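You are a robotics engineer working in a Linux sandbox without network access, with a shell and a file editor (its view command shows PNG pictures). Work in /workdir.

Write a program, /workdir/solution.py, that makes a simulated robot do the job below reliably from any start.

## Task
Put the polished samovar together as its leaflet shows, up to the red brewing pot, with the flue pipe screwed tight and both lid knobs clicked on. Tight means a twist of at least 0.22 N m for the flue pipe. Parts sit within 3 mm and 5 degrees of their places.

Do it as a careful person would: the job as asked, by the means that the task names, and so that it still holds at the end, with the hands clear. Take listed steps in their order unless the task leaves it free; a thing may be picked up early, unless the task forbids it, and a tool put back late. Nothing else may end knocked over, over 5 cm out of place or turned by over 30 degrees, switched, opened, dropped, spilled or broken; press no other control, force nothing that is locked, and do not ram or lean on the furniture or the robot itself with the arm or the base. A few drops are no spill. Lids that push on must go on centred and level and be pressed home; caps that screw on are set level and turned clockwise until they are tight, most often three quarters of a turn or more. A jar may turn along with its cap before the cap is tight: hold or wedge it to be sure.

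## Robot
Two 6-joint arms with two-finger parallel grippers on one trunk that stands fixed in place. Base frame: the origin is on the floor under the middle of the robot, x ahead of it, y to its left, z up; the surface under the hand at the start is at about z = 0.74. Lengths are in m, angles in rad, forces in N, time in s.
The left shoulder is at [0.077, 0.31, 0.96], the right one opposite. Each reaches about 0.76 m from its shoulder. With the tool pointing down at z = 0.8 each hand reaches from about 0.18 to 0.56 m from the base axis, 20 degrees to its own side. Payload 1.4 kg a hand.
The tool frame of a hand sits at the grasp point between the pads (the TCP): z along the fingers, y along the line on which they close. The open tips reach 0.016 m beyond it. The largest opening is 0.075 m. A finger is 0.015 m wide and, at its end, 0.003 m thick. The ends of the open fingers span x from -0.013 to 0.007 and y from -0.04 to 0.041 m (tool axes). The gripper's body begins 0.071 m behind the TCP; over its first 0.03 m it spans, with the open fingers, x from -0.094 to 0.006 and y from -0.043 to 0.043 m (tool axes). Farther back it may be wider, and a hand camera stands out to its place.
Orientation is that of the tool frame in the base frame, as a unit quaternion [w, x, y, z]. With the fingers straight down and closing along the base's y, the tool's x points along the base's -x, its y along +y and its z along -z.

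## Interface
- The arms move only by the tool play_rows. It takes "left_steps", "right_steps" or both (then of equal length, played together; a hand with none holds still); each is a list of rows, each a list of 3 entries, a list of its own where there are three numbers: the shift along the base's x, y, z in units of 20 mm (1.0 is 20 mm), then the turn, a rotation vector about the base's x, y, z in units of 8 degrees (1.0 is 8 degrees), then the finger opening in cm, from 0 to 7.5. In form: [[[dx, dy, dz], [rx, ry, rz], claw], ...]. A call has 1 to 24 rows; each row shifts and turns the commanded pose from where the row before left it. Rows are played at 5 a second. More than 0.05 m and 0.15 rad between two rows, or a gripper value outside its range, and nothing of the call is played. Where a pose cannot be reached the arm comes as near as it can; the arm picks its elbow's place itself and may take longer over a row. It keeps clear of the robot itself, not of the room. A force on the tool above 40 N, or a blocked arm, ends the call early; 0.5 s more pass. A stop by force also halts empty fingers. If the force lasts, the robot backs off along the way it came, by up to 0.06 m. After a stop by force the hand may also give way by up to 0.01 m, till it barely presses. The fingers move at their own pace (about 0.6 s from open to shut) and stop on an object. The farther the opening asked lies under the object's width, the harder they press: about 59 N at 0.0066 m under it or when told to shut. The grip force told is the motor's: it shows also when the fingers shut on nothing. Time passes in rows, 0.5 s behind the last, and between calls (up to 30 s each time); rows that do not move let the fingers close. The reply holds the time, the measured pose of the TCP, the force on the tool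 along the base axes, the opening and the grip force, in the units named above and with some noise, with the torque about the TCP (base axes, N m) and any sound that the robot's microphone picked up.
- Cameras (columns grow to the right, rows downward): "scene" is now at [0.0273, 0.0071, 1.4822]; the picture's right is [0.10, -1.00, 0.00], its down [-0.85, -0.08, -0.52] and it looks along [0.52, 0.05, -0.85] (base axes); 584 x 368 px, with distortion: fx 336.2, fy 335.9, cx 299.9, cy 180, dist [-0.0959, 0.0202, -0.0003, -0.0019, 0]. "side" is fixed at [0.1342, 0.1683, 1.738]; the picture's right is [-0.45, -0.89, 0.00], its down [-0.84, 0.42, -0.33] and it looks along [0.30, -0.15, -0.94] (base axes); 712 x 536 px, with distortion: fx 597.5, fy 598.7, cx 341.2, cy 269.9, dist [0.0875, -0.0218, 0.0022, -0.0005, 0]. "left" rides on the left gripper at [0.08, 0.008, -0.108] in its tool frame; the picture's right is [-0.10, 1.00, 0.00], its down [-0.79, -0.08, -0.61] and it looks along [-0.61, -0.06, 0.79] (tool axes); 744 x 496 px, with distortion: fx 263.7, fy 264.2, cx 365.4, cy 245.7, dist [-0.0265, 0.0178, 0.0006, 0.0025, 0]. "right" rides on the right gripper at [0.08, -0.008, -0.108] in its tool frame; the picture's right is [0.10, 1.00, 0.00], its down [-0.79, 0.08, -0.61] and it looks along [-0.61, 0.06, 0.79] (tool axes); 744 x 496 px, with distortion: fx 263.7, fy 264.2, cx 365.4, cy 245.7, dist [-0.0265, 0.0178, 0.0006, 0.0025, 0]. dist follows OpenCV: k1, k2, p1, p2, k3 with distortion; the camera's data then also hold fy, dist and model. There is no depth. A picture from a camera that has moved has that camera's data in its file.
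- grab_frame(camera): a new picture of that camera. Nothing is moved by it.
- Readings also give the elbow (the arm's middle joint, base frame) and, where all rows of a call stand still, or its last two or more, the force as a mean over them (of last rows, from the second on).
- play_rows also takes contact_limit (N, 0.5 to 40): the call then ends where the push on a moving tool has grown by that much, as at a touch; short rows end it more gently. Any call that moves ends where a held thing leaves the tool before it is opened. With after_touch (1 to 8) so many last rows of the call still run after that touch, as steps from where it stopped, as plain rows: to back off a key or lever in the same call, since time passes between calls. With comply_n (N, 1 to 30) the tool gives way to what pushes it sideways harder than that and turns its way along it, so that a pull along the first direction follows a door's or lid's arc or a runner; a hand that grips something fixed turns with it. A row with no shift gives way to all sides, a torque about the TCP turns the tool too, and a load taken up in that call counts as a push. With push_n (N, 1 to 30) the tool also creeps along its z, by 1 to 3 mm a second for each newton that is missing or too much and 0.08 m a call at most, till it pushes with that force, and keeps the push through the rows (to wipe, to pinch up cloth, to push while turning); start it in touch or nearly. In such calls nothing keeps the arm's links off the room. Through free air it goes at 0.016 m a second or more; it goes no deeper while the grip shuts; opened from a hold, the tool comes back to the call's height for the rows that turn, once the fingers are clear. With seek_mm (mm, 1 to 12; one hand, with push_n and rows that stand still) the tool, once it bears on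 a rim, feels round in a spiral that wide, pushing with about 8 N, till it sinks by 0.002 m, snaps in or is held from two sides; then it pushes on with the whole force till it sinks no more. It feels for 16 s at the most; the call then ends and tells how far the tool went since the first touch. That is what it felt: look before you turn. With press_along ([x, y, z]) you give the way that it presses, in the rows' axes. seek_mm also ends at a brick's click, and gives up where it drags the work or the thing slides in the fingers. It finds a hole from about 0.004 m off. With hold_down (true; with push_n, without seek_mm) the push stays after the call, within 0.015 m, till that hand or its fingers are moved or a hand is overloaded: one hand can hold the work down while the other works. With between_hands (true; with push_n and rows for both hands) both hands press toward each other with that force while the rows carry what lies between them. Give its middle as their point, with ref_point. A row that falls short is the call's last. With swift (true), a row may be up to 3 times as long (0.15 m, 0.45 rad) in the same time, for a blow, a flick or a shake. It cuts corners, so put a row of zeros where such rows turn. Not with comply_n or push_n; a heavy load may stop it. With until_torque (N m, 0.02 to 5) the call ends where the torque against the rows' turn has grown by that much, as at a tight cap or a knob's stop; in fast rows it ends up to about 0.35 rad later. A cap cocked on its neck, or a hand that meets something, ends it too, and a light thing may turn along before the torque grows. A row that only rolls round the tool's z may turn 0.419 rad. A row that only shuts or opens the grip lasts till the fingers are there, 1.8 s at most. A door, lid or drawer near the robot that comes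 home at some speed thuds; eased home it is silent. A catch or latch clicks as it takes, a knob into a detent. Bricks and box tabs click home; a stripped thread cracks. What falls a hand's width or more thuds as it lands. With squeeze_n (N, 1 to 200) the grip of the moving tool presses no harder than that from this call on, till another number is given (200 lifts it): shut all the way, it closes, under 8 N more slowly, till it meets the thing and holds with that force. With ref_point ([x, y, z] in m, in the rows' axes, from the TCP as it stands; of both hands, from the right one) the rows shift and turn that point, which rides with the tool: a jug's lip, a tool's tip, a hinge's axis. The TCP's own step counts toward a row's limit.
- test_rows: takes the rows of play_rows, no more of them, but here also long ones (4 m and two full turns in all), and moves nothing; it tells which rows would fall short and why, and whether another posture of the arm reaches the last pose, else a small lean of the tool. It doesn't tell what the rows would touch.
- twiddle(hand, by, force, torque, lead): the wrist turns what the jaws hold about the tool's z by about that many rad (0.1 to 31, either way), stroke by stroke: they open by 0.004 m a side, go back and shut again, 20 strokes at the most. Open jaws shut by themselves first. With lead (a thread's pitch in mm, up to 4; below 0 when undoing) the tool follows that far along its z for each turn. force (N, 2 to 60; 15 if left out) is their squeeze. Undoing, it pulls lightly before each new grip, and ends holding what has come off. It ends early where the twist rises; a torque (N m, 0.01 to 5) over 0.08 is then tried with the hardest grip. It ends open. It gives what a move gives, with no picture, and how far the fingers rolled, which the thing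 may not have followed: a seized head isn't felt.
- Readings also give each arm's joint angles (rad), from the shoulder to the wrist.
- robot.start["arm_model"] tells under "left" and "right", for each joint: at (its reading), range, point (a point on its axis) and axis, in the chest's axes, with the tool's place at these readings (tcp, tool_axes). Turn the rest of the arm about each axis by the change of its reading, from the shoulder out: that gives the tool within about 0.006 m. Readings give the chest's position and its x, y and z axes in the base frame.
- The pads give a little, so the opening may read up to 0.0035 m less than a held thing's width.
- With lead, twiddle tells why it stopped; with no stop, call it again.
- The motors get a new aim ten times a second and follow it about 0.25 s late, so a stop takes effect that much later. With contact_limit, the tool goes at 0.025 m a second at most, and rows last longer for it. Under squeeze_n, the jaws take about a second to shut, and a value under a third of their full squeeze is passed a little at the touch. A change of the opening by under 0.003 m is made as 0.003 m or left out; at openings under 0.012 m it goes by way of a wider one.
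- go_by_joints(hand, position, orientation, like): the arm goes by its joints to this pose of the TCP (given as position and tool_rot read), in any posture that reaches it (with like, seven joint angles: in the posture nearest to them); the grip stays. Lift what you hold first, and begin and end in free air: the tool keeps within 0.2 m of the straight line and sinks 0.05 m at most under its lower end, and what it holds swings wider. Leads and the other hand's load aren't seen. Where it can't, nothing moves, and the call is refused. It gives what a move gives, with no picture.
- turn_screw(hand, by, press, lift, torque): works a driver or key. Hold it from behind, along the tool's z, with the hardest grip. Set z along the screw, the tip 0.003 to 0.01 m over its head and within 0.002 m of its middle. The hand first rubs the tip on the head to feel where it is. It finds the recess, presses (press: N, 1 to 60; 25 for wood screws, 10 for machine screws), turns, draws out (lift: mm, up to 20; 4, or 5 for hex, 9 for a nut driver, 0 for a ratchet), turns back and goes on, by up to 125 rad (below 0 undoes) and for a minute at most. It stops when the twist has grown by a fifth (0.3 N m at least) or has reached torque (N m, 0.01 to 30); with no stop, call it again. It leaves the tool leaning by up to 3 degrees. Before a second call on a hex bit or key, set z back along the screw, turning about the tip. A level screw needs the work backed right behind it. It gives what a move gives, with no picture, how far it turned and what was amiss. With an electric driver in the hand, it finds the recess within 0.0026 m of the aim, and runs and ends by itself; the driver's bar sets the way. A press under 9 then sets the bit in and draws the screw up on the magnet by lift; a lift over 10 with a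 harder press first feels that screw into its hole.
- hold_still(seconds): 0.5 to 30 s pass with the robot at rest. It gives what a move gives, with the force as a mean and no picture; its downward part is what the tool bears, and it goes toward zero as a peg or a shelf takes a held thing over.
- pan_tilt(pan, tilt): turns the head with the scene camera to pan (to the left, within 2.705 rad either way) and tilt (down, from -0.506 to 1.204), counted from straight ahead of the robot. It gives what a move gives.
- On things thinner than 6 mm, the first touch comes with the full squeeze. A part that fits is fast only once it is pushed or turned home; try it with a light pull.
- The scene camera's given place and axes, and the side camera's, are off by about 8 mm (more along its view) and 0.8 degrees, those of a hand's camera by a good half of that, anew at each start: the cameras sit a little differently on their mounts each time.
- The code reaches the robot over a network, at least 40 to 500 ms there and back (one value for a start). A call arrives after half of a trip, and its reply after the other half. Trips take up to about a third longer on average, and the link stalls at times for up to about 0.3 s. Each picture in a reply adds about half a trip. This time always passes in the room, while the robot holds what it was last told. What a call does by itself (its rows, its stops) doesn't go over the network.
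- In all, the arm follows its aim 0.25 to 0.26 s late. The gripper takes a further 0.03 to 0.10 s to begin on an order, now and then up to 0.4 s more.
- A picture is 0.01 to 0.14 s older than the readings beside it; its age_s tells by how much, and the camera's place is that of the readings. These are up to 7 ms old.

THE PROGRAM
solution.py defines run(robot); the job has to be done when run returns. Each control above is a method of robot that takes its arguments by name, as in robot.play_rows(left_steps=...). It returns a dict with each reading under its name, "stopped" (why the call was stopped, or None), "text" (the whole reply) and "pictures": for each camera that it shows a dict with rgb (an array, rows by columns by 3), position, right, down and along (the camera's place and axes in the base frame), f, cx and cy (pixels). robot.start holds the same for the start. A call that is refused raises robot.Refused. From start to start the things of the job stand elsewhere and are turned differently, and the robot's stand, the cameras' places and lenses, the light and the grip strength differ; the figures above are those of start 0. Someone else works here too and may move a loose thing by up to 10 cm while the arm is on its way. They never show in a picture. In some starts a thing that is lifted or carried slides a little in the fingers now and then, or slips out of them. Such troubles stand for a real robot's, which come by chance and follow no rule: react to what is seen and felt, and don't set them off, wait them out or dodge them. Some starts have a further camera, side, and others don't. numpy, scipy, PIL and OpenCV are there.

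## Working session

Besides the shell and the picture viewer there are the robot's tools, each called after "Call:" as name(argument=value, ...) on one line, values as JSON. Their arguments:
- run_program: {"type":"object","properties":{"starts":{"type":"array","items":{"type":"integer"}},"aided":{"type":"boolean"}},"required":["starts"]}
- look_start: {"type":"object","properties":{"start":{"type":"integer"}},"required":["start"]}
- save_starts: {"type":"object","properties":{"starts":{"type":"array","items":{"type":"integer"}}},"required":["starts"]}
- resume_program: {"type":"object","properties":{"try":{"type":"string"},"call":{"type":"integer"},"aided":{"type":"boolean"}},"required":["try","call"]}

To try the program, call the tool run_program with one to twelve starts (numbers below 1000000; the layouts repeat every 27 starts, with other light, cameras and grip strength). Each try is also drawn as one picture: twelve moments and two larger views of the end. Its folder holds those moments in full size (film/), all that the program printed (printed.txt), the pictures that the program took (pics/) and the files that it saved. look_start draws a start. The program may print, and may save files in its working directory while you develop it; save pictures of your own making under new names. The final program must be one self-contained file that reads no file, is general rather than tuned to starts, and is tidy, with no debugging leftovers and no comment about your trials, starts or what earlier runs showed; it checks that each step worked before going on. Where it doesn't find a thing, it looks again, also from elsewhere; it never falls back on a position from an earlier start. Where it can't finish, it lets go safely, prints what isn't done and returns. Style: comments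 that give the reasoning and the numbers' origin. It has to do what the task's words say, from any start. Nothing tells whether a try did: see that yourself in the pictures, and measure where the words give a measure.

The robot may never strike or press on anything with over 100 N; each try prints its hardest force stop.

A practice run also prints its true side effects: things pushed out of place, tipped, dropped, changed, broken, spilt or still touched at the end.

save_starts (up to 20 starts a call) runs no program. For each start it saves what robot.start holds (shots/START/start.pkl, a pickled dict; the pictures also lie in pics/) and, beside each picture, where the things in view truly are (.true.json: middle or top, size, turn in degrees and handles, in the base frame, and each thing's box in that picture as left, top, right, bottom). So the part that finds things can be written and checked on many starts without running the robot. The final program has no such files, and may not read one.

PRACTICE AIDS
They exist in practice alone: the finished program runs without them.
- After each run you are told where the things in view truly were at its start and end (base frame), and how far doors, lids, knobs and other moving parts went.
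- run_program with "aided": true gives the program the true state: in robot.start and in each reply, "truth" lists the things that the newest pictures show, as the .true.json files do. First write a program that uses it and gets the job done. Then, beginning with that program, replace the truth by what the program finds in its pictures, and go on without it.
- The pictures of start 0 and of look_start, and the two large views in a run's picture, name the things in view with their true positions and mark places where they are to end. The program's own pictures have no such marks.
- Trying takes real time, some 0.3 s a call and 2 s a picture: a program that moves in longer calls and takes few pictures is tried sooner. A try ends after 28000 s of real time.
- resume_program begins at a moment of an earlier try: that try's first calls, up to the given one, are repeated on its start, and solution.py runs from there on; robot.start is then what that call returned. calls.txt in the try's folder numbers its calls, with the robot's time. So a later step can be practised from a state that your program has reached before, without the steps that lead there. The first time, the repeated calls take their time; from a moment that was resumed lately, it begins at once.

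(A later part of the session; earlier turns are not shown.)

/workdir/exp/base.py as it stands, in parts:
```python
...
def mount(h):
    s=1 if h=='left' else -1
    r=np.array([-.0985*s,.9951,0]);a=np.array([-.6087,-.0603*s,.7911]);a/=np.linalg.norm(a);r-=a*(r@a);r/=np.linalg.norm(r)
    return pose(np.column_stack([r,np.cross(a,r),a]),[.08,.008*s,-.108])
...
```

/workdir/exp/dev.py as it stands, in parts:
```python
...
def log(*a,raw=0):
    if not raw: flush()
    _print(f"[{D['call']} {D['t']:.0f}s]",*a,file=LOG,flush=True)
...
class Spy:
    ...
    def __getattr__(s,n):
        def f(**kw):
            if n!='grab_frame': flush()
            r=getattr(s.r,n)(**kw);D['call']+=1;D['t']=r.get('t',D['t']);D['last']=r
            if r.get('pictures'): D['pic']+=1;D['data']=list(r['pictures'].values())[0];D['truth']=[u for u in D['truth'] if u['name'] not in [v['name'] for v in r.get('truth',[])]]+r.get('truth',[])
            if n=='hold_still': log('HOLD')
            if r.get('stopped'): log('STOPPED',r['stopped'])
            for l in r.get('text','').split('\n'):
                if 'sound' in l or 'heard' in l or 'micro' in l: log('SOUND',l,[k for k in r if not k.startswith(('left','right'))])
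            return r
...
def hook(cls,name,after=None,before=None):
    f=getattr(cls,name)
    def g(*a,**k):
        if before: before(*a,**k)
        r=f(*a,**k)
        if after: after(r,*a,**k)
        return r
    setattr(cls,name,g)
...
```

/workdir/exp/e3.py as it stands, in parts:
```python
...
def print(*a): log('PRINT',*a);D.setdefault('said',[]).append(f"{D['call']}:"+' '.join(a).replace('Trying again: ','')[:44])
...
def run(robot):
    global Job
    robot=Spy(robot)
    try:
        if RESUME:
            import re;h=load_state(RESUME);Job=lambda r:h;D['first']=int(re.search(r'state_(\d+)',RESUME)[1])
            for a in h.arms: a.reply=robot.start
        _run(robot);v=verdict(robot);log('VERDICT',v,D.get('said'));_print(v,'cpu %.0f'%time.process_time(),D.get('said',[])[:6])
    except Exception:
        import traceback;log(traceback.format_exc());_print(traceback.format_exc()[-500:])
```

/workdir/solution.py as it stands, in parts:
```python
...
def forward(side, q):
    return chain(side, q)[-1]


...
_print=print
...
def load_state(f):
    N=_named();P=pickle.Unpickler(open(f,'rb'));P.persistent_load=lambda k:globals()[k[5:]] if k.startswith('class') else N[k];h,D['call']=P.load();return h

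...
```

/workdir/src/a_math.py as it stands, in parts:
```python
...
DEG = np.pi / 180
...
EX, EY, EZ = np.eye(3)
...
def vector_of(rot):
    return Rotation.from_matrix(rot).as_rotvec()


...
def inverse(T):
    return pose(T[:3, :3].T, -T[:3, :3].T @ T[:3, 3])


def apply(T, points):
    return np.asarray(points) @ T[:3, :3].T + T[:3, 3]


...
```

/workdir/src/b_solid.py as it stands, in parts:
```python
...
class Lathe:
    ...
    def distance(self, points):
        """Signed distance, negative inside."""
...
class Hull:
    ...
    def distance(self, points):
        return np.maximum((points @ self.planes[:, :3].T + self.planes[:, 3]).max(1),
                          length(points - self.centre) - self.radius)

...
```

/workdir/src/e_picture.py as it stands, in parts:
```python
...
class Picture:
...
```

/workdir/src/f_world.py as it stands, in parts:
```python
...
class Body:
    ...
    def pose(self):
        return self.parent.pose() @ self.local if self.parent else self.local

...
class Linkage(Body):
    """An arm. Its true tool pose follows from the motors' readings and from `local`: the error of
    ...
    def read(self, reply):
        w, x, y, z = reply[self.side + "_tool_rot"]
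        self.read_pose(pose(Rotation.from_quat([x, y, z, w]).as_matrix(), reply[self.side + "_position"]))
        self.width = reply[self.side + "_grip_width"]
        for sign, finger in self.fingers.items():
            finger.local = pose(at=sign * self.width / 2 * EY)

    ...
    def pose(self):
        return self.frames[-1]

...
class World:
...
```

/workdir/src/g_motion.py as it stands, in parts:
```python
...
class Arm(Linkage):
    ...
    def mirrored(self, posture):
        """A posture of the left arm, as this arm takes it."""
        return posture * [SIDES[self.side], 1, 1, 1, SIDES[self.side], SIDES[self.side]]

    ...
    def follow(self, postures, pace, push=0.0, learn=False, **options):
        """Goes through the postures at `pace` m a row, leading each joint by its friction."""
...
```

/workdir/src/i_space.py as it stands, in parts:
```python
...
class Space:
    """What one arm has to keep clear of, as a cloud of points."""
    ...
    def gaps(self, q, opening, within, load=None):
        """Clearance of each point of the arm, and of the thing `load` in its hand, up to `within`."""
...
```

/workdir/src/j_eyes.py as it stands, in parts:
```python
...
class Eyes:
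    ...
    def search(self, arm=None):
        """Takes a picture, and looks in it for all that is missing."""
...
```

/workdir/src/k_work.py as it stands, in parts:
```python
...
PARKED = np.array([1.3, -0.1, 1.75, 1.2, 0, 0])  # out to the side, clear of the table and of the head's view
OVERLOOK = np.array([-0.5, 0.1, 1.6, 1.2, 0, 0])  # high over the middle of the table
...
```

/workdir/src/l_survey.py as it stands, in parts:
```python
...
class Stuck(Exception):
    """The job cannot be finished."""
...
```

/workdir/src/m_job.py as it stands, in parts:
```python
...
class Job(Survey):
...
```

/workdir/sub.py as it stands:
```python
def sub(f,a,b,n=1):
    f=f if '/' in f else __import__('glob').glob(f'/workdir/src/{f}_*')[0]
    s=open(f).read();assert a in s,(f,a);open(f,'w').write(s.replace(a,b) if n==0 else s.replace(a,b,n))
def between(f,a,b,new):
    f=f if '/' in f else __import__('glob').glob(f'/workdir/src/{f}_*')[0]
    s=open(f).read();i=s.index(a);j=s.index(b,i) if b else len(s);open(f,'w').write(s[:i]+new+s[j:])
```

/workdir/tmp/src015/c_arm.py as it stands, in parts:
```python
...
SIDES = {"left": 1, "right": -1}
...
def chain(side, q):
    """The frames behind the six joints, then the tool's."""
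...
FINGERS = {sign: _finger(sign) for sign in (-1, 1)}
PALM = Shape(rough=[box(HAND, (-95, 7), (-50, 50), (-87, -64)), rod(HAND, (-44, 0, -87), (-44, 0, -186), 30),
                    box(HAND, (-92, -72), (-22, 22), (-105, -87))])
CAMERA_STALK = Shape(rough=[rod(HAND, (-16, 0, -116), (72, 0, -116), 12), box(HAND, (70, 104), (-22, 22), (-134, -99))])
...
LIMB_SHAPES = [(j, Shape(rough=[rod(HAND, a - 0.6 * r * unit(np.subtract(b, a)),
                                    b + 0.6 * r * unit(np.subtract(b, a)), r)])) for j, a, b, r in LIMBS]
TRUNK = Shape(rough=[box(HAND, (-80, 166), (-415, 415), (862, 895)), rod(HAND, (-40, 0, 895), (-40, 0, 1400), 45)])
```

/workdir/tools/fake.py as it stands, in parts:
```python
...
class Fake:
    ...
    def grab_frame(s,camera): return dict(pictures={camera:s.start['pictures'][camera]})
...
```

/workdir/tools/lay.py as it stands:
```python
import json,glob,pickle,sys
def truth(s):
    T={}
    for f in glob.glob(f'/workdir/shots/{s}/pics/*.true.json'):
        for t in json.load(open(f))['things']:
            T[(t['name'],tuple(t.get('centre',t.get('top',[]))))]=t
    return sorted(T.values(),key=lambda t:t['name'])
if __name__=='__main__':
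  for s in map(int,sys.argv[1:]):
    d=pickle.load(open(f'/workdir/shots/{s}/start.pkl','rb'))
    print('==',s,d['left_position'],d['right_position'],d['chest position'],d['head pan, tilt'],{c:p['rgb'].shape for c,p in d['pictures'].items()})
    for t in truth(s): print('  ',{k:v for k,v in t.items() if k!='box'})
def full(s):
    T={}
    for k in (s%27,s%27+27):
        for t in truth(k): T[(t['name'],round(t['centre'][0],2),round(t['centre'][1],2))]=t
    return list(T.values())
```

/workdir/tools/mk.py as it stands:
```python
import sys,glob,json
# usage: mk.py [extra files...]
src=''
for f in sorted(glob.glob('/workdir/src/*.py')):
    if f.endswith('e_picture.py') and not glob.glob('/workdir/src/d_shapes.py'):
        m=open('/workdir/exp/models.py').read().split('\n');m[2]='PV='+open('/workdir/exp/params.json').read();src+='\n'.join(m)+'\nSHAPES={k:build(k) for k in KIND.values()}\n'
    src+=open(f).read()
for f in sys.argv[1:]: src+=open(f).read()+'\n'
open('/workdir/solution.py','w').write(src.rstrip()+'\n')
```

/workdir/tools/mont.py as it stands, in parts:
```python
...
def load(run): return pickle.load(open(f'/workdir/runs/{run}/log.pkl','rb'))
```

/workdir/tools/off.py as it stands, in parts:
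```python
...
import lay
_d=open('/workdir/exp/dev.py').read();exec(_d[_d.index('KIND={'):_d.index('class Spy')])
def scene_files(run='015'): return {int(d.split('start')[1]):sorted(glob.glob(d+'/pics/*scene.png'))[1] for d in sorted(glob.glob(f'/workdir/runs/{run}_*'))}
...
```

```bash
cd /workdir
cat > tools/lg.sh <<'E'
#!/bin/bash
# lg.sh RUN START from to [width] [grep -v pattern]
awk -v a=$3 -v b=$4 '{n=substr($1,2)+0} n>=a&&n<=b' /workdir/runs/$(printf %03d $1)_start$2/log.txt | grep -vE "${6:-^$}" | sed -E 's/ +/ /g; s/^\[([0-9]+) [0-9]+s\]/\1/' | cut -c1-${5:-170}
E
chmod +x tools/lg.sh; grep -c HOLD runs/017_*/log.txt; tools/lg.sh 17 4 835 865; tools/lg.sh 17 1 1120 1160;  tools/lg.sh 17 1 1160 1290 200 "glide|HOLD|look|way"
```

```text
runs/017_start1/log.txt:357
runs/017_start10/log.txt:316
runs/017_start13/log.txt:382
runs/017_start4/log.txt:180
runs/017_start6/log.txt:363
runs/017_start9/log.txt:349
835 HOLD
837 HOLD
838 look r pipe60 hand73 hold79 foot74 | urn q75 d0.1,0.0 [340.5 27.2 787.3] t0.1 true [321. 0.] [787. 899.] t0 y-41.0 | key q62 d0.8,0.3 [284.6 -38.8 814.1] t0.6 true [2
838 SITS key [ 0.2 -0.5 -0.3 -0.6 0.2 -0. ]
838 SITS key [ 0.2 -0.5 -0.3 -0.6 0.2 -0. ]
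838 === STATE 7lid cpu 57
838 MOVE lid right cost 0.8 tilt 24 w 44 from [ 428.9 -151.4] to [340.8 26.8 893.3]
838 way l 2 [ 1.3 -0.1 1.8 1.2 0. 0. ]
840 way r 1 [0.4 0.4 2. 0.3 0.1 0.2]
842 look r lid78 hold75 cap70
843 glide r err [ 36. -55. 24.1] z 812.9 [5.2, 1.6, -1.6] L
844 glide r err [ 33.8 -50.7 26.6] z 815.4 [4.6, 1.0, -1.7] L
845 glide r err [ 32.8 -46.4 27.5] z 816.3 [4.4, 0.3, -1.3] L
846 look r hold75 cap70 | lid q78 d0.6,0.1 [ 429.8 -150.8 740.2] t0.1 true [ 427. -156.] [740. 766.] t0 y-80.0
847 glide r err [ 31. -44.4 28.3] z 817.2 [3.8, 1.7, -0.4] L
848 glide r err [ 28.7 -41.4 27.5] z 816.4 [5.7, 2.1, -1.6] L
849 glide r err [ 28.3 -39.3 26.8] z 815.6 [3.9, 0.6, 0.0] L
850 look r hold75 cap70 | lid q78 d0.2,0.1 [ 430.3 -150.8 740.2] t0.1 true [ 427. -156.] [740. 766.] t0 y-80.0
851 glide r err [ 28.2 -38.9 27.5] z 816.5 [3.6, 0.0, 0.7] L
852 glide r err [ 28.5 -39.5 28. ] z 817.0 [6.2, 1.0, -1.2] L
853 glide r err [ 28.2 -38.9 26.7] z 815.7 [1.6, 1.0, 0.4] L
854 look r hold75 cap70 | lid q78 d0.2,0.0 [ 430.7 -150.7 740.3] t0.1 true [ 427. -156.] [740. 766.] t0 y-80.0
855 glide r err [ 27.6 -39.5 27.9] z 802.8 [3.5, 0.1, -0.4] L
856 glide r err [ 27.7 -39.6 27.6] z 802.5 [4.4, 0.9, -0.6] L
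857 glide r err [ 27.9 -39.4 27.3] z 802.2 [4.0, 0.4, -0.7] L
861 opening 34.0 width 34.4 0.0
862 opening 58.0 width 58.3 0.1
862 PRINT Trying again: the fingers have not got hold of the lid
864 glide r err [ 34.9 -33.8 41.3] z 903.6 [-3.5, -2.0, -1.3] 
864 VIEW lid right d 0.21 el 50 apart [] cpu 0.0
864 way r 1 [ 0.1 0.6 1.7 0.7 -0. 0. ]
1120 SOUND heard: snap ['stopped', 'text', 't', 'chest position', 'chest axes', 'head pan, tilt', 'heard', 'truth', 'pictures']
1120 bear 12 z 905.2 [2.8, 3.1, 12.0]
1121 bear 2 z 906.5 [2.1, 1.8, 3.9]
1123 opening 30.0 width 30.4 0.0
1124 glide r err [ 0.5 1.4 -0.8] z 966.0 [-1.6, -2.7, -2.2] 
1126 look rl urn62 pipe65 urn70 pipe62 | lid q73 d0.1,0.0 [338.2 28.3 893.6] t0.1 true [336. 24.] [893. 919.] t0 y-40.0 | knob q66 d0.2,0.6 [372.2 0.3 906.3] t0.7 true [3
1126 SITS knob [ 0.1 -0.1 -0.4 0.1 -0.7 0.1]
1126 === STATE 10crown cpu 72
1126 MOVE crown left cost 0.7 tilt 12 w 60 from [ 234.4 -131.9] to [339. 28.7 919.4]
1126 way r 1 [-1.3 -0.1 1.8 1.2 -0. -0. ]
1127 way l 3 [-1.2 0.8 1.3 0.8 0.1 0.1]
1128 STOPPED stopped in row 24 (left hand): the arm was blocked (arm near the robot's body); the commanded pose is now the measured one
1129 PRINT Trying again: stopped in row 24 (left hand): the arm was blocked (arm near the robot's body); the commanded pose is now the measured one
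1131 glide l err [ 0.5 -1. -3. ] z 866.7 [-0.2, 0.7, -1.8] 
1131 MOVE crown left cost 0.7 tilt 12 w 60 from [ 234.4 -131.9] to [339. 28.7 919.4]
1131 way l 1 [-1.2 0.8 1.3 0.8 0.1 0.1]
1134 HOLD
1136 HOLD
1138 HOLD
1139 look l urn61 key55 crow75
1140 glide l err [ 1.8 -1.1 7.7] z 798.9 [-0.5, 1.5, 1.1] L
1141 glide l err [ 1.4 -0. 5.1] z 796.3 [0.7, -0.9, 1.7] L
1142 glide l err [1.3 0. 4.9] z 796.1 [-0.1, 0.5, 1.2] L
1144 HOLD
1146 HOLD
1148 HOLD
1149 look l urn57 key69 | crown q75 d0.1,0.0 [ 234.6 -131.2 739.8] t0.1 true [ 231. -134.] [740. 769.] t0 y-60.0
1150 glide l err [ 0.9 -0.1 26.9] z 795.1 [-0.4, -0.1, 0.9] L
1151 glide l err [ 0.9 -0.1 26.9] z 795.1 [-0.1, 0.8, 1.2] L
1152 glide l err [-0.1 2.3 27.1] z 795.3 [-0.8, 3.1, -0.1] L
1156 opening 50.0 width 50.0 0.1
1157 opening 75.0 width 75.2 0.0
1157 PRINT Trying again: the fingers have not got hold of the crown
1159 glide l err [ 9.4 -7.1 49.7] z 905.8 [-1.6, 0.4, -1.9] 
1159 MOVE crown left cost 0.7 tilt 12 w 60 from [ 234.6 -131.2] to [338.9 28.8 919.4]
1159 way l 1 [-1.2 0.8 1.3 0.8 0.1 0.1]
1194 opening 50.0 width 50.0 0.0
1195 opening 75.0 width 75.2 0.0
1195 PRINT Trying again: the fingers have not got hold of the crown
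1197 MOVE crown left cost 0.7 tilt 12 w 60 from [ 234.5 -131. ] to [338.9 28.8 919.4]
1242 opening 50.0 width 50.0 0.0
1243 opening 75.0 width 75.2 0.1
1243 PRINT Trying again: the fingers have not got hold of the crown
1245 MOVE crown right cost 1.5 tilt 30 w 60 from [ 234.5 -130.9] to [338.8 28.8 919.4]
1266 opening 50.0 width 59.6 48.5
1270 VIEW crown left d 0.20 el 24 apart [61] cpu 0.0
1288 bear 3 z 919.1 [-3.4, -2.0, 1.9]
```

```bash
cd /workdir && export OMP_NUM_THREADS=1
python - <<'E'
from sub import *
sub('/workdir/exp/dev.py',"""                if 'sound' in l or 'heard' in l or 'micro' in l: log('SOUND',l,[k for k in r if not k.startswith(('left','right'))])""",
"""                if l and not l.startswith(('left_','right_','t:','chest','head pan')) and (k:=''.join(c for c in l if not c.isdigit())) not in D.setdefault('common',set()):
                    log('TEXT',l[:400],raw=1)
                    if not any(x in l for x in ('heard','short','command')): D['common'].add(k)""")
E
cat > tmp/x.py <<'E'
RESUME='/workdir/runs/017_start4/state_7lid.pkl'
class Done(BaseException): pass
def stop(*a,**k): log(D['last']['text']);raise Stuck('x')
hook(Eyes,'take_stock',before=stop)
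Job.withdraw=lambda s:0
E
python tools/mk.py exp/dev.py exp/e3.py tmp/x.py; cat > tmp/t.py <<'E'
exec(open('tools/off.py').read())
np.set_printoptions(precision=2)
for n in range(6):
    st=pickle.load(open(f'shots/{n}/start.pkl','rb'))
    for s in SIDES:
        w,x,y,z=st[s+'_tool_rot'];T=pose(Rotation.from_quat([x,y,z,w]).as_matrix(),st[s+'_position']);told=Picture(st['pictures'][s]).told
        M=inverse(T)@told;a=Linkage(World(),s,st);print(n,s,M[:3,3]*1e3,vector_of(M[:3,:3])/DEG,a.mount[:3,3]*1e3)
E
python tmp/t.py
```

```text
0 left [  79.77    8.68 -107.54] [-28.4  -31.31  91.73] [  79.84    8.74 -107.53]
0 right [  80.43   -8.31 -107.04] [-30.59 -27.64  81.06] [  80.52   -8.21 -107.04]
1 left [  79.58    8.57 -107.91] [-28.41 -31.4   91.72] [  79.58    8.57 -107.91]
1 right [  80.29   -8.17 -107.11] [-30.49 -27.75  81.12] [  80.29   -8.19 -107.11]
2 left [  79.46    7.48 -107.89] [-28.44 -31.36  91.7 ] [  79.63    7.3  -107.89]
2 right [  79.82   -7.38 -107.16] [-30.64 -27.65  81.03] [  79.9    -7.3  -107.16]
3 left [  80.35    8.63 -107.95] [-28.4  -31.33  91.77] [  80.37    8.57 -107.95]
3 right [  79.91   -8.22 -107.08] [-30.54 -27.72  81.08] [  79.89   -8.23 -107.08]
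4 left [  79.43    8.35 -107.74] [-28.57 -31.38  91.7 ] [  79.59    8.21 -107.75]
4 right [  80.42   -7.68 -107.27] [-30.6  -27.78  81.13] [  80.44   -7.63 -107.27]
5 left [  79.29    6.92 -107.54] [-28.55 -31.52  91.72] [  79.23    6.95 -107.54]
5 right [  79.39   -7.07 -106.8 ] [-30.55 -27.82  81.04] [  79.38   -7.11 -106.8 ]
```

Call:
resume_program(try="017_start4", call=838, aided=true)

```text
start 4: the program ran to its end; ended at 919 s after 0 calls; force stops 0; side effects: none; picture: runs/018_start4/film.png
truly, at the start (base frame, m): samovar foot middle [0.453, -0.009, 0.776], turned -92.0 degrees; vent ring middle [0.312, -0.005, 0.752], turned 21.0 degrees; samovar urn middle [0.45, 0.284, 0.796], turned -156.0 degrees; tap key middle [0.555, 0.013, 0.767], turned -128.0 degrees; samovar handle middle [0.565, -0.223, 0.757], turned -93.0 degrees; samovar handle middle [0.562, -0.283, 0.757], turned -93.0 degrees; samovar lid middle [0.427, -0.156, 0.753], turned -80.0 degrees; samovar crown middle [0.295, -0.094, 0.754], turned 77.0 degrees; red brewing pot middle [0.268, -0.258, 0.769], turned 138.0 degrees; brewing pot lid middle [0.477, -0.323, 0.754], turned -145.0 degrees; flue pipe middle [0.442, 0.105, 0.757], turned 3.0 degrees; lid knob middle [0.281, 0.181, 0.749], turned -43.0 degrees; lid knob middle [0.606, -0.053, 0.749], turned -31.0 degrees; polishing holder middle [0.565, -0.222, 0.753], turned -93.0 degrees
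truly, at the end (base frame, m): samovar foot middle [0.34, 0.022, 0.776], turned -101.0 degrees; vent ring middle [0.341, 0.022, 0.782], turned 41.0 degrees; samovar urn middle [0.321, 0.0, 0.843], turned -41.0 degrees; tap key middle [0.284, -0.043, 0.841], turned 139.0 degrees; samovar handle middle [0.402, -0.03, 0.877], turned -41.0 degrees; samovar handle middle [0.278, 0.075, 0.877], turned -40.0 degrees; samovar lid middle [0.427, -0.156, 0.753], turned -80.0 degrees; samovar crown middle [0.295, -0.094, 0.754], turned 77.0 degrees; red brewing pot middle [0.268, -0.258, 0.769], turned 138.0 degrees; brewing pot lid middle [0.477, -0.323, 0.754], turned -145.0 degrees; flue pipe middle [0.34, 0.022, 0.866], turned 8.0 degrees; lid knob middle [0.281, 0.181, 0.749], turned -43.0 degrees; lid knob middle [0.606, -0.053, 0.749], turned -31.0 degrees; polishing holder middle [0.564, -0.224, 0.753], turned -93.0 degrees

  File "solution.py", line 2349, in run
    job.persist(seat)
    ~~~~~~~~~~~^^^^^^
  File "solution.py", line 2467, in persist
    save_state(h,f'{i}{SHORT[id(seat.kind.shape)] if seat else "foot"}');_persist(h,seat)
    ~~~~~~~~~~^^^^^^^^^^^^^^^^^^^^^^^^^^^^^^^^^^^^^^^^^^^^^^^^^^^^^^^^^^
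  File "solution.py", line 2434, in save_state
    P.dump((h,D['call']));f.close()
    ~~~~~~^^^^^^^^^^^^^^^
_pickle.PicklingError: Can't pickle <class '<run_path>.Job'>: import of module '<run_path>' failed
```

```bash
cd /workdir && export OMP_NUM_THREADS=1 && python - <<'E'
from sub import *
sub('/workdir/exp/e3.py',"Job=lambda r:h;","Job.__init__=lambda s,r:s.__dict__.update(h.__dict__);")
sub('/workdir/exp/e3.py',"    global Job\n","")
E
cat > tmp/x.py <<'E'
RESUME='/workdir/runs/017_start4/state_7lid.pkl'
def rd(r,s):
    w,x,y,z=r[s+'_tool_rot'];return pose(Rotation.from_quat([x,y,z,w]).as_matrix(),r[s+'_position'])
def stop(e,*a,**k):
    log(D['last']['text'],list(D['last']))
    for arm in e.world.arms:
        for q in (OVERLOOK,OVERLOOK+[.2,.3,-.6,0,.3,1],OVERLOOK+[.5,0,0,-.5,0,-1],PARKED):
            arm.follow([arm.mirrored(q)],.035);r=arm.reply;s=arm.side
            for k in range(2):
                g=e.robot.grab_frame(camera=s);M=inverse(rd(r,s))@Picture(g['pictures'][s]).told
                log(s,r[s+'_position'],g.get(s+'_position'),M[:3,3]*1e3,arm.mount[:3,3]*1e3,(rd(r,s)-arm.sent)[:3,3]*1e3);r=e.robot.hold_still(seconds=.5)
    raise Stuck('x')
hook(Eyes,'take_stock',before=stop)
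Job.withdraw=lambda s:0
E
python tools/mk.py exp/dev.py exp/e3.py tmp/x.py
```

```text
(no output)
```

Call:
resume_program(try="017_start4", call=838, aided=true)

```text
start 4: the program ran to its end; ended at 977 s after 47 calls; force stops 0; side effects: none; picture: runs/019_start4/film.png
truly, at the start (base frame, m): samovar foot middle [0.453, -0.009, 0.776], turned -92.0 degrees; vent ring middle [0.312, -0.005, 0.752], turned 21.0 degrees; samovar urn middle [0.45, 0.284, 0.796], turned -156.0 degrees; tap key middle [0.555, 0.013, 0.767], turned -128.0 degrees; samovar handle middle [0.565, -0.223, 0.757], turned -93.0 degrees; samovar handle middle [0.562, -0.283, 0.757], turned -93.0 degrees; samovar lid middle [0.427, -0.156, 0.753], turned -80.0 degrees; samovar crown middle [0.295, -0.094, 0.754], turned 77.0 degrees; red brewing pot middle [0.268, -0.258, 0.769], turned 138.0 degrees; brewing pot lid middle [0.477, -0.323, 0.754], turned -145.0 degrees; flue pipe middle [0.442, 0.105, 0.757], turned 3.0 degrees; lid knob middle [0.281, 0.181, 0.749], turned -43.0 degrees; lid knob middle [0.606, -0.053, 0.749], turned -31.0 degrees; polishing holder middle [0.565, -0.222, 0.753], turned -93.0 degrees
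truly, at the end (base frame, m): samovar foot middle [0.34, 0.022, 0.776], turned -101.0 degrees; vent ring middle [0.341, 0.022, 0.782], turned 41.0 degrees; samovar urn middle [0.321, 0.0, 0.843], turned -41.0 degrees; tap key middle [0.284, -0.043, 0.841], turned 139.0 degrees; samovar handle middle [0.402, -0.03, 0.877], turned -41.0 degrees; samovar handle middle [0.278, 0.075, 0.877], turned -40.0 degrees; samovar lid middle [0.427, -0.156, 0.753], turned -80.0 degrees; samovar crown middle [0.295, -0.094, 0.754], turned 77.0 degrees; red brewing pot middle [0.268, -0.258, 0.769], turned 138.0 degrees; brewing pot lid middle [0.477, -0.323, 0.754], turned -145.0 degrees; flue pipe middle [0.34, 0.022, 0.866], turned 8.0 degrees; lid knob middle [0.281, 0.181, 0.749], turned -43.0 degrees; lid knob middle [0.606, -0.053, 0.749], turned -31.0 degrees; large gear middle [0.315, 0.605, 0.764], turned -90.0 degrees; gear cover middle [0.425, 0.57, 0.754], turned -90.0 degrees
CHECK lid:250.3mm,-39d,t0 knob:267.7mm,0d,t0 knob:213.3mm,0d,t0 crown:218.0mm,0d,t0 pot:351.4mm,179d,t0 cap:448.7mm,0d,t0 cpu 2 ['884:Giving up: x. Not fitted: the lid, the brewi']
```

```bash
cd /workdir && grep -v END runs/019_start4/log.txt | cut -c1-330
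```

```text
[838 0s] === STATE 7lid cpu 1
[838 0s] MOVE lid right cost 0.8 tilt 24 w 44 from [ 428.9 -151.4] to [340.8  26.8 893.3]
[838 0s]   way l 2 [ 1.3 -0.1  1.8  1.2  0.   0. ]
[839 925s] TEXT left joints allow a turn about the tool's z of: [1.745, -2.618]
[840 928s]   way r 1 [0.4 0.4 2.  0.3 0.1 0.2]
[841 931s] TEXT right joints allow a turn about the tool's z of: [1.745, -2.443]
[842 931s] TEXT taken
[843 932s] HOLD
[844 932s] look r 
[844 932s] taken ['stopped', 'text', 'taken', 'truth', 'pictures']
[846 936s] left [0.3316, 0.1481, 1.0053] None [  80.     8.3 -107.5] [  79.6    8.2 -107.7] [-4.3  0.1 -0.7]
[847 938s] HOLD
[848 938s] left [0.3315, 0.148, 1.0054] None [  79.9    8.5 -107.4] [  79.6    8.2 -107.7] [-4.4 -0.  -0.6]
[849 939s] HOLD
[851 941s] left [0.4938, 0.1522, 1.0814] None [  79.6    8.5 -107.4] [  79.6    8.2 -107.7] [-3.6 -0.2  1.1]
[852 942s] HOLD
[853 942s] left [0.4941, 0.1521, 1.082] None [  80.     8.2 -107.6] [  79.6    8.2 -107.7] [-3.3 -0.3  1.7]
[854 944s] HOLD
[856 949s] left [0.5008, 0.2638, 1.0596] None [  79.     8.2 -107.5] [  79.6    8.2 -107.7] [ 0.7 -3.5 -3.5]
[857 950s] HOLD
[858 950s] left [0.5008, 0.2638, 1.0597] None [  79.2    7.9 -107.3] [  79.6    8.2 -107.7] [ 0.7 -3.5 -3.4]
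[859 951s] HOLD
[861 955s] left [0.1319, 0.5608, 1.0233] None [  79.7    8.  -107.6] [  79.6    8.2 -107.7] [ 1.2  3.7 -0.4]
[862 956s] HOLD
[863 956s] left [0.1314, 0.56, 1.0231] None [  79.1    7.9 -107.3] [  79.6    8.2 -107.7] [ 0.7  2.9 -0.6]
[864 957s] HOLD
[865 959s] TEXT right hand out of reach, approached as far as the arm can: row 7 (row 7: joint 4 at its end (1 is at the shoulder); short by 0.017 m and 0.017 rad)
[866 959s] right [0.3786, -0.2016, 1.0131] None [  80.6   -7.4 -107. ] [  80.4   -7.6 -107.3] [ 48.4 -52.7   3.6]
[867 960s] HOLD
[868 960s] right [0.3786, -0.2016, 1.0131] None [  80.6   -7.2 -107. ] [  80.4   -7.6 -107.3] [ 48.4 -52.7   3.6]
[869 962s] HOLD
[871 964s] right [0.5388, -0.2044, 1.1046] None [  80.5   -7.6 -106.7] [  80.4   -7.6 -107.3] [ 43.1 -51.3  11.4]
[872 966s] HOLD
[873 966s] right [0.5398, -0.2047, 1.1038] None [  80.6   -7.3 -107.5] [  80.4   -7.6 -107.3] [ 44.1 -51.6  10.6]
[874 967s] HOLD
[875 969s] TEXT right hand out of reach, approached as far as the arm can: row 6 (row 6: joint 4 at its end (1 is at the shoulder); short by 0.005 m and 0.105 rad)
[876 969s] right [0.5352, -0.2286, 1.0965] None [  80.5   -7.2 -107.8] [  80.4   -7.6 -107.3] [35.  36.2 34.1]
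[877 970s] HOLD
[878 970s] right [0.5352, -0.2286, 1.0962] None [  80.5   -7.  -107.8] [  80.4   -7.6 -107.3] [35.  36.2 33.8]
[879 971s] HOLD
[881 975s] right [0.1718, -0.5271, 1.0522] None [  80.1   -7.6 -106.8] [  80.4   -7.6 -107.3] [40.5 31.7 29.8]
[882 976s] HOLD
[883 976s] right [0.1718, -0.5271, 1.0521] None [  80.2   -7.6 -106.9] [  80.4   -7.6 -107.3] [40.5 31.7 29.7]
[884 977s] HOLD
[884 977s] PRINT Giving up: x. Not fitted: the lid, the brewing pot, the crown, the brewing pot lid, the lid knob, the lid knob.
[885 977s] VERDICT CHECK lid:250.3mm,-39d,t0 knob:267.7mm,0d,t0 knob:213.3mm,0d,t0 crown:218.0mm,0d,t0 pot:351.4mm,179d,t0 cap:448.7mm,0d,t0 ['884:Giving up: x. Not fitted: the lid, the brewi']
```

```bash
cd /workdir && tools/lg.sh 17 4 760 834 150 "HOLD|look"; cat > tmp/t.py <<'E'
import os;os.chdir('/workdir/tmp/fake')
exec(open('/workdir/solution.py').read())
h=load_state('/workdir/runs/017_start4/state_7lid.pkl');a=h.arms[1];np.set_printoptions(precision=3);_print(a.q,a.command,a.sent[:3,3],forward('right',a.q)[:3,3],a.lag)
E
python tmp/t.py
```

```text
761 opening 21.4 width 29.3 54.9
762 glide l err [-0.7 -0.5 -0. ] z 780.3 [-0.3, 0.5, -3.1] 
765 way l 2 [-1.1 0.6 1.4 1.1 -0. 1.1]
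767 VIEW key right d 0.32 el 24 apart [94] cpu 0.6
767 way r 2 [ 1.2 -1.1 2.6 0.7 0.6 0. ]
783 glide l err [0. 0. 0.2] z 838.6 [0.4, 0.3, 2.0] L
798 glide l err [-1.4 0.1 -0.5] z 837.9 [1.3, -1.9, -0.5] L
799 glide l err [-0.3 1.5 -1.7] z 836.7 [-2.0, 3.3, -1.2] L
800 glide l err [ 0.3 0.5 -0.2] z 838.2 [-1.5, 5.4, -0.7] L
801 glide l err [ 0.2 -0.3 0.2] z 838.6 [0.0, -0.6, -1.3] L
816 glide l err [-0.2 0.5 -1.5] z 829.7 [-0.4, 2.4, -0.6] 
817 glide l err [ 0. -0.5 0.2] z 823.0 [0.1, -0.3, 1.1] 
818 glide l err [ 0.1 -0.5 1.3] z 817.3 [-0.2, 0.4, 0.9] 
819 glide l err [ 0.1 -0.3 0.9] z 813.8 [0.3, -1.2, 3.0] 
820 bear 3 z 813.6 [-1.1, 1.3, 1.0]
823 opening 48.0 width 48.4 0.2
824 glide l err [ 0.2 -0.4 0.2] z 895.9 [-0.5, -0.6, -1.8] 
[ 0.742 -0.935  2.451  0.821  0.487  0.006] [ 1.191 -1.135  2.652  0.7    0.596  0.008] [ 0.208 -0.181  0.982] [ 0.243 -0.237  1.005] [[ 0.007  0.013  0.008 -0.001  0.004  0.003]
 [-0.007 -0.017 -0.007 -0.006 -0.007 -0.008]]
```

```bash
cd /workdir
cat > exp/e4.py <<'E'
import pickle
def run(robot):
    w=World();arms=[Arm(robot,w,s) for s in SIDES];rng=np.random.default_rng(int(robot.start['left_position'][0]*1e4));out=[]
    for a in arms: a.follow([a.mirrored(PARKED)],.035)
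    for a in arms:
        sp=Space(a,other_arm=False)
        a.follow([a.mirrored(np.array([-.3,.3,1.7,.9,0,0]))],.035);n=0
        while n<160:
            q=a.mirrored(rng.uniform([-1.75,-1.5,.5,-1.5,-.9,-2.05],[1.75,1.62,2.75,1.53,.9,2.05]));T=forward(a.side,q)
            if T[2,3]<.745 or T[2,3]>1.15 or T[2,2]>0 or T[0,3]<.08 or n%4 and sp.gaps(q,.075,.04).min()>.02: continue
            qs=np.linspace(a.command,q,25);Ts=[a.sent]+[forward(a.side,x) for x in qs[1:]]
            rows=[[((B-A)[:3,3]/.02).tolist(),(vector_of(B[:3,:3]@A[:3,:3].T)/(8*DEG)).tolist(),7.5] for A,B in zip(Ts,Ts[1:])]
            try: out.append((a.side,qs,robot.test_rows(**{a.side+'_steps':rows})['text']));n+=1
            except robot.Refused as e: print(e);n+=20
        a.follow([a.mirrored(PARKED)],.035)
    pickle.dump(out,open('tests.pkl','wb'))
E
python tools/mk.py exp/e4.py
```

```text
(no output)
```

Call:
run_program(starts=[1,4], aided=true)

```text
start 1: the program ran to its end; ended at 68 s after 326 calls; force stops 0; side effects: none; picture: runs/020_start1/film.png
truly, at the start (base frame, m): samovar foot middle [0.461, 0.005, 0.776], turned -21.0 degrees; vent ring middle [0.341, 0.15, 0.752], turned 63.0 degrees; samovar urn middle [0.334, 0.301, 0.796], turned -93.0 degrees; tap key middle [0.357, -0.394, 0.767], turned 20.0 degrees; samovar handle middle [0.533, -0.199, 0.757], turned -92.0 degrees; samovar handle middle [0.531, -0.259, 0.757], turned -92.0 degrees; samovar lid middle [0.365, -0.159, 0.753], turned -92.0 degrees; samovar crown middle [0.231, -0.134, 0.754], turned -60.0 degrees; red brewing pot middle [0.285, -0.331, 0.769], turned -87.0 degrees; brewing pot lid middle [0.446, -0.343, 0.754], turned 114.0 degrees; flue pipe middle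 [0.283, 0.024, 0.757], turned -166.0 degrees; lid knob middle [0.464, 0.161, 0.749], turned 129.0 degrees; lid knob middle [0.444, -0.285, 0.749], turned -92.0 degrees; polishing holder middle [0.533, -0.199, 0.753], turned -92.0 degrees
truly, at the end (base frame, m): samovar foot middle [0.461, 0.005, 0.776], turned -21.0 degrees; vent ring middle [0.341, 0.15, 0.752], turned 63.0 degrees; samovar urn middle [0.334, 0.301, 0.796], turned -93.0 degrees; tap key middle [0.357, -0.394, 0.767], turned 20.0 degrees; samovar handle middle [0.533, -0.199, 0.757], turned -92.0 degrees; samovar handle middle [0.531, -0.259, 0.757], turned -92.0 degrees; samovar lid middle [0.365, -0.159, 0.753], turned -92.0 degrees; samovar crown middle [0.231, -0.134, 0.754], turned -60.0 degrees; red brewing pot middle [0.285, -0.331, 0.769], turned -87.0 degrees; brewing pot lid middle [0.446, -0.343, 0.754], turned 114.0 degrees; flue pipe middle [0.283, 0.024, 0.757], turned -166.0 degrees; lid knob middle [0.464, 0.161, 0.749], turned 129.0 degrees; lid knob middle [0.444, -0.285, 0.749], turned -92.0 degrees; large gear middle [0.265, 0.605, 0.764], turned -90.0 degrees; gear cover middle [0.375, 0.57, 0.754], turned -90.0 degrees; paddle beater middle [0.505, 0.58, 0.809], turned -90.0 degrees

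start 4: the program ran to its end; ended at 49 s after 326 calls; force stops 0; side effects: none; picture: runs/020_start4/film.png
truly, at the start (base frame, m): samovar foot middle [0.453, -0.009, 0.776], turned -92.0 degrees; vent ring middle [0.312, -0.005, 0.752], turned 21.0 degrees; samovar urn middle [0.45, 0.284, 0.796], turned -156.0 degrees; tap key middle [0.555, 0.013, 0.767], turned -128.0 degrees; samovar handle middle [0.565, -0.223, 0.757], turned -93.0 degrees; samovar handle middle [0.562, -0.283, 0.757], turned -93.0 degrees; samovar lid middle [0.427, -0.156, 0.753], turned -80.0 degrees; samovar crown middle [0.295, -0.094, 0.754], turned 77.0 degrees; red brewing pot middle [0.268, -0.258, 0.769], turned 138.0 degrees; brewing pot lid middle [0.477, -0.323, 0.754], turned -145.0 degrees; flue pipe middle [0.442, 0.105, 0.757], turned 3.0 degrees; lid knob middle [0.281, 0.181, 0.749], turned -43.0 degrees; lid knob middle [0.606, -0.053, 0.749], turned -31.0 degrees; polishing holder middle [0.565, -0.222, 0.753], turned -93.0 degrees
truly, at the end (base frame, m): samovar foot middle [0.453, -0.009, 0.776], turned -92.0 degrees; vent ring middle [0.312, -0.005, 0.752], turned 21.0 degrees; samovar urn middle [0.45, 0.284, 0.796], turned -156.0 degrees; tap key middle [0.555, 0.013, 0.767], turned -128.0 degrees; samovar handle middle [0.565, -0.223, 0.757], turned -93.0 degrees; samovar handle middle [0.562, -0.283, 0.757], turned -93.0 degrees; samovar lid middle [0.427, -0.156, 0.753], turned -80.0 degrees; samovar crown middle [0.295, -0.094, 0.754], turned 77.0 degrees; red brewing pot middle [0.268, -0.258, 0.769], turned 138.0 degrees; brewing pot lid middle [0.477, -0.323, 0.754], turned -145.0 degrees; flue pipe middle [0.442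, 0.105, 0.757], turned 3.0 degrees; lid knob middle [0.281, 0.181, 0.749], turned -43.0 degrees; lid knob middle [0.606, -0.053, 0.749], turned -31.0 degrees; large gear middle [0.315, 0.605, 0.764], turned -90.0 degrees; gear cover middle [0.425, 0.57, 0.754], turned -90.0 degrees
```

```bash
cd /workdir && python - <<'E'
import pickle,re,collections
R=pickle.load(open('runs/020_start1/tests.pkl','rb'))
for s,qs,t in R[:3]: print(t[:700],'\n')
print(collections.Counter(m for s,qs,t in R for m in re.findall(r'row \d+: ([^;]*)',t)[:1]))
E
```

```text
every row is in reach 

every row is in reach 

left hand would fall short: row 18, 19, 20, 21, 22, 23, 24 (row 18: the arm would meet the robot's body; short by 0.025 m and 0.105 rad; no clear posture reaches the last pose from here) 

Counter({"the arm would meet the robot's body": 114, 'the arm would meet the other arm': 3})
```

```bash
cd /workdir && export OMP_NUM_THREADS=1 && cat > tmp/t.py <<'E'
exec(open('tools/off.py').read())
import re
np.set_printoptions(precision=2)
def parts(side,q):
    fr=chain(side,q);T=fr[-1]
    return [('f',np.vstack([apply(T,s.skin+g*.0375*EY) for g,s in FINGERS.items()])),('palm',apply(T,PALM.skin)),('cam',apply(T,CAMERA_STALK.skin))]+[(f'L{i}',apply(fr[j],s.skin)) for i,(j,s) in enumerate(LIMB_SHAPES) if j>1]
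def gap(side,q):
    return min(((d:=s.distance(P)).min(),n,k,tuple((P[d.argmin()]*1e3).round().astype(int).tolist())) for n,P in parts(side,q) for k,s in enumerate(TRUNK.solids))
if __name__=='__main__':
  for st in (1,4):
    R=pickle.load(open(f'runs/020_start{st}/tests.pkl','rb'));B=collections.defaultdict(list);G=collections.defaultdict(list)
    for s,qs,t in R:
        m=re.search(r'row (\d+): ([^;]*)',t);k=int(m[1]) if m else 25
        if m and 'other' in m[2]: continue
        g=gap(s,qs[k-1]);G[g[1:3]].append(g[0])
        if m:
            g=gap(s,qs[k]);B[g[1:3]].append(g[0])
            if g[0]>.03: print(s,qs[k],'%.0f'%(g[0]*1e3),g[1:],m[2][-12:],forward(s,qs[k])[:3,3])
    for k in sorted(B): print(st,k,len(B[k]),'bad top',np.sort(B[k])[::-1][:5].round(3)*1e3,'good low',np.sort(G[k])[:5].round(3)*1e3)
E
python tmp/t.py
```

```text
left [-0.26 -0.55  2.35  1.31  0.02 -0.1 ] 36 ('f', 0, (154, 308, 931)) robot's body [0.15 0.27 0.95]
left [-0.53  1.17  1.92  1.3  -0.19  1.49] 37 ('f', 0, (202, 248, 825)) robot's body [0.2  0.3  0.75]
right [ 0.69 -0.77  2.39  1.2   0.42  0.41] 45 ('f', 0, (182, -229, 940)) robot's body [ 0.19 -0.26  0.96]
right [ 0.41 -1.05  2.49  1.15  0.04  1.07] 39 ('f', 0, (154, -241, 934)) robot's body [ 0.17 -0.22  0.97]
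right [ 0.6  -1.04  2.46  1.29 -0.51 -1.31] 44 ('f', 0, (97, -208, 939)) robot's body [ 0.13 -0.2   0.97]
1 ('L2', 1) 1 bad top [5.] good low [-24. -19.  16.  67.  89.]
1 ('L3', 0) 3 bad top [-16. -16. -16.] good low [-16.  53. 110. 130. 135.]
1 ('L4', 0) 3 bad top [23. 14. 14.] good low [-11. -10.  -8.  -8.  -3.]
1 ('L5', 0) 1 bad top [-9.] good low [9.]
1 ('cam', 0) 26 bad top [15. 14. 13.  9.  5.] good low [-16. -16. -16. -16. -16.]
1 ('cam', 1) 1 bad top [-44.] good low [-37.   4.  15.  18.  31.]
1 ('f', 0) 67 bad top [45. 44. 39. 37. 36.] good low [-16. -16. -16. -16. -16.]
1 ('palm', 0) 12 bad top [14. 14. 14. 11.  9.] good low [-13.  -2.   7.  16.  22.]
left [-0.19 -1.45  2.55  1.11  0.33 -0.45] 59 ('L2', 0, (-139, 351, 948)) robot's body [0.15 0.21 0.99]
left [ 0.83 -1.1   2.46  1.21  0.69  0.78] 47 ('L2', 1, (-74, 85, 1067)) robot's body [0.19 0.32 0.99]
left [-0.59 -0.45  2.4   1.07 -0.57 -0.46] 39 ('f', 0, (204, 226, 934)) robot's body [0.22 0.28 0.94]
left [-0.42 -0.42  2.38  1.22 -0.62 -0.59] 31 ('f', 0, (197, 289, 925)) robot's body [0.2  0.32 0.94]
left [-0.74 -0.64  2.34  1.3  -0.31 -0.05] 39 ('f', 0, (143, 243, 934)) robot's body [0.17 0.27 0.96]
left [1.18 0.74 1.93 1.12 0.29 0.9 ] 35 ('f', 0, (158, 450, 830)) robot's body [0.15 0.47 0.79]
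left [-0.57  1.32  1.8   1.3  -0.02  0.48] 60 ('cam', 0, (226, 234, 847)) robot's body [0.16 0.26 0.75]
right [-0.72  1.24  2.04  1.13 -0.66  0.38] 47 ('cam', 0, (213, -356, 869)) robot's body [ 0.21 -0.28  0.78]
right [ 0.24 -0.2   2.45  0.84  0.06  0.07] 33 ('f', 0, (199, -206, 926)) robot's body [ 0.22 -0.27  0.87]
right [ 0.83 -1.32  2.59  1.2   0.45  1.01] 30 ('f', 0, (162, -275, 925)) robot's body [ 0.16 -0.24  0.95]
right [-0.64 -0.67  2.44  1.14 -0.59 -0.62] 36 ('f', 0, (202, -351, 931)) robot's body [ 0.2  -0.32  0.95]
right [ 0.67 -0.8   2.38  1.26  0.14  0.04] 44 ('f', 0, (132, -220, 939)) robot's body [ 0.15 -0.25  0.96]
right [ 1.1  -0.93  2.44  1.31 -0.14 -1.34] 35 ('f', 0, (111, -234, 930)) robot's body [ 0.13 -0.21  0.96]
4 ('L2', 0) 1 bad top [59.] good low [41. 44. 82. 89. 90.]
4 ('L2', 1) 3 bad top [47. 27. -3.] good low [ 0. 11. 12. 42. 63.]
4 ('L4', 0) 10 bad top [26.  1. -3. -9. -9.] good low [-14. -14. -12. -12.  -5.]
4 ('L5', 0) 1 bad top [-16.] good low [-7.]
4 ('cam', 0) 36 bad top [60. 47. 20. 18. 17.] good low [-16. -16. -16. -16. -16.]
4 ('cam', 1) 1 bad top [-28.] good low [-31. -25. -12.  -5.]
4 ('f', 0) 70 bad top [44. 39. 39. 36. 35.] good low [-16. -16. -16. -16. -16.]
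4 ('palm', 0) 12 bad top [ 7.  4.  1.  1. -2.] good low [-12. -10.  -3.   4.   5.]
```

```bash
cd /workdir && export OMP_NUM_THREADS=1 && cat > tmp/t2.py <<'E'
exec(open('tmp/t.py').read().split("if __name__")[0])
rows=[]
def own(side,q):
    fr=chain(side,q)
    return min((s.solids[0].distance(apply(inverse(fr[j]),P)).min(),n,j) for n,P in parts(side,q)[:3] for j,s in LIMB_SHAPES[:2])
for st in (1,4):
    for s,qs,t in pickle.load(open(f'runs/020_start{st}/tests.pkl','rb')):
        m=re.search(r'row (\d+): ([^;]*)',t);k=int(m[1]) if m else 25
        if m and 'other' in m[2]: continue
        rows.append((0,s,qs[k-1],st))
        if m: rows.append((1,s,qs[k],st))
im=np.full((2,400,1100,3),255,np.uint8);ow=[]
for bad,s,q,st in rows:
    g=gap(s,q);o=own(s,q)
    if bad and g[0]>.015: print(s[0],q,'%.0f'%(g[0]*1e3),g[1],'own %.0f'%(o[0]*1e3),o[1:])
    if not bad:
        ow.append((round(o[0]*1e3),*o[1:]))
        for n,P in parts(s,q):
            c={'f':(255,0,0),'palm':(0,160,0),'cam':(0,0,255)}.get(n,(0,0,0))
            for p in P[(P[:,2]>.862)&(P[:,2]<.895)]: cv2.circle(im[0],(int(550-p[1]*1e3),int(300-p[0]*1e3)),1,c)
            for p in P[(P[:,0]<.15)]: cv2.circle(im[1],(int(550-p[1]*1e3),int(1100-p[2]*1e3)),0,c)
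cv2.rectangle(im[0],(135,134),(965,380),(0,0,0));cv2.rectangle(im[1],(135,205),(965,238),(0,0,0));cv2.imwrite('tmp/a.png',np.vstack(im));print(sorted(ow)[:14])
E
python tmp/t2.py
```

```text
l [-0.39  0.86  2.29  0.84 -0.59  1.32] 29 f own 80 ('f', 0)
l [ 0.27  0.88  2.03  1.14  0.02 -0.91] 24 f own 79 ('f', 0)
l [-0.31  1.03  2.    1.26  0.78 -1.64] 17 f own 100 ('f', 0)
l [-0.26 -0.55  2.35  1.31  0.02 -0.1 ] 36 f own -32 ('cam', 1)
l [0.75 0.71 2.39 0.65 0.53 1.26] 23 L4 own 71 ('f', 0)
l [-0.53  1.17  1.92  1.3  -0.19  1.49] 37 f own 92 ('f', 0)
r [0.34 0.64 2.14 1.17 0.26 0.38] 17 f own 22 ('cam', 1)
r [-0.08 -0.56  2.43  1.19  0.21  0.4 ] 16 f own -26 ('cam', 1)
r [ 0.69 -0.77  2.39  1.2   0.42  0.41] 45 f own -32 ('cam', 1)
r [ 1.21 -0.69  2.43  1.1   0.45  0.46] 29 f own -30 ('cam', 1)
r [ 0.89  1.08  1.33  1.33 -0.57  0.95] 24 f own 136 ('cam', 1)
r [ 0.39 -0.07  2.45  1.46  0.59 -1.15] 24 f own -23 ('f', 0)
r [ 0.41 -1.05  2.49  1.15  0.04  1.07] 39 f own -8 ('f', 1)
r [ 0.6  -1.04  2.46  1.29 -0.51 -1.31] 44 f own -10 ('f', 1)
l [-0.35  0.85  1.95  1.23  0.51  1.14] 22 f own 109 ('f', 0)
l [-0.19 -1.45  2.55  1.11  0.33 -0.45] 59 L2 own -9 ('f', 1)
l [-1.23 -0.9   2.55  1.21 -0.36  0.98] 23 f own -15 ('f', 0)
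l [ 0.83 -1.1   2.46  1.21  0.69  0.78] 47 L2 own -26 ('cam', 1)
l [-0.59 -0.45  2.4   1.07 -0.57 -0.46] 39 f own -24 ('cam', 1)
l [-0.42 -0.42  2.38  1.22 -0.62 -0.59] 31 f own -29 ('cam', 1)
l [-0.74 -0.64  2.34  1.3  -0.31 -0.05] 39 f own -32 ('cam', 1)
l [ 0.92 -1.16  2.52  1.17  0.23 -0.54] 27 L2 own -18 ('f', 1)
l [1.18 0.74 1.93 1.12 0.29 0.9 ] 35 f own 127 ('cam', 1)
l [1.09 0.6  2.12 1.12 0.52 0.59] 18 cam own 42 ('cam', 1)
l [-0.57  1.32  1.8   1.3  -0.02  0.48] 60 cam own 77 ('cam', 1)
r [ 0.09 -0.11  2.38  1.02 -0.22 -0.01] 19 f own -16 ('cam', 1)
r [-0.5   0.94  2.42  0.47 -0.49  1.08] 26 L4 own 84 ('f', 0)
r [-0.81  0.41  2.51 -0.08 -0.65 -0.2 ] 16 cam own 88 ('cam', 0)
r [-0.81  0.83  1.87  1.29 -0.12 -0.  ] 29 f own 51 ('cam', 1)
r [ 0.82 -0.78  2.46  1.37  0.61  1.77] 28 f own -16 ('f', 0)
r [-0.72  1.24  2.04  1.13 -0.66  0.38] 47 cam own 59 ('cam', 1)
r [ 1.08 -0.19  2.45  1.38  0.47 -0.75] 27 f own -14 ('f', 0)
r [ 0.51  0.99  1.89  1.17 -0.25  1.08] 20 cam own 127 ('f', 0)
r [ 0.24 -0.2   2.45  0.84  0.06  0.07] 33 f own -19 ('cam', 0)
r [-0.7   0.52  2.17  0.89  0.25  0.54] 17 cam own 63 ('cam', 0)
r [-0.43  0.82  2.12  1.14 -0.41  0.04] 18 f own 27 ('cam', 1)
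r [ 0.83 -1.32  2.59  1.2   0.45  1.01] 30 f own -21 ('f', 0)
r [-0.64 -0.67  2.44  1.14 -0.59 -0.62] 36 f own -28 ('cam', 1)
r [ 0.67 -0.8   2.38  1.26  0.14  0.04] 44 f own -35 ('cam', 1)
r [ 1.1  -0.93  2.44  1.31 -0.14 -1.34] 35 f own -15 ('f', 1)
[(-29, 'cam', 1), (-29, 'cam', 1), (-27, 'cam', 0), (-26, 'cam', 1), (-26, 'cam', 1), (-25, 'cam', 1), (-24, 'cam', 1), (-23, 'cam', 1), (-23, 'cam', 1), (-23, 'cam', 1), (-22, 'cam', 1), (-22, 'cam', 1), (-22, 'cam', 1), (-20, 'cam', 1)]
```

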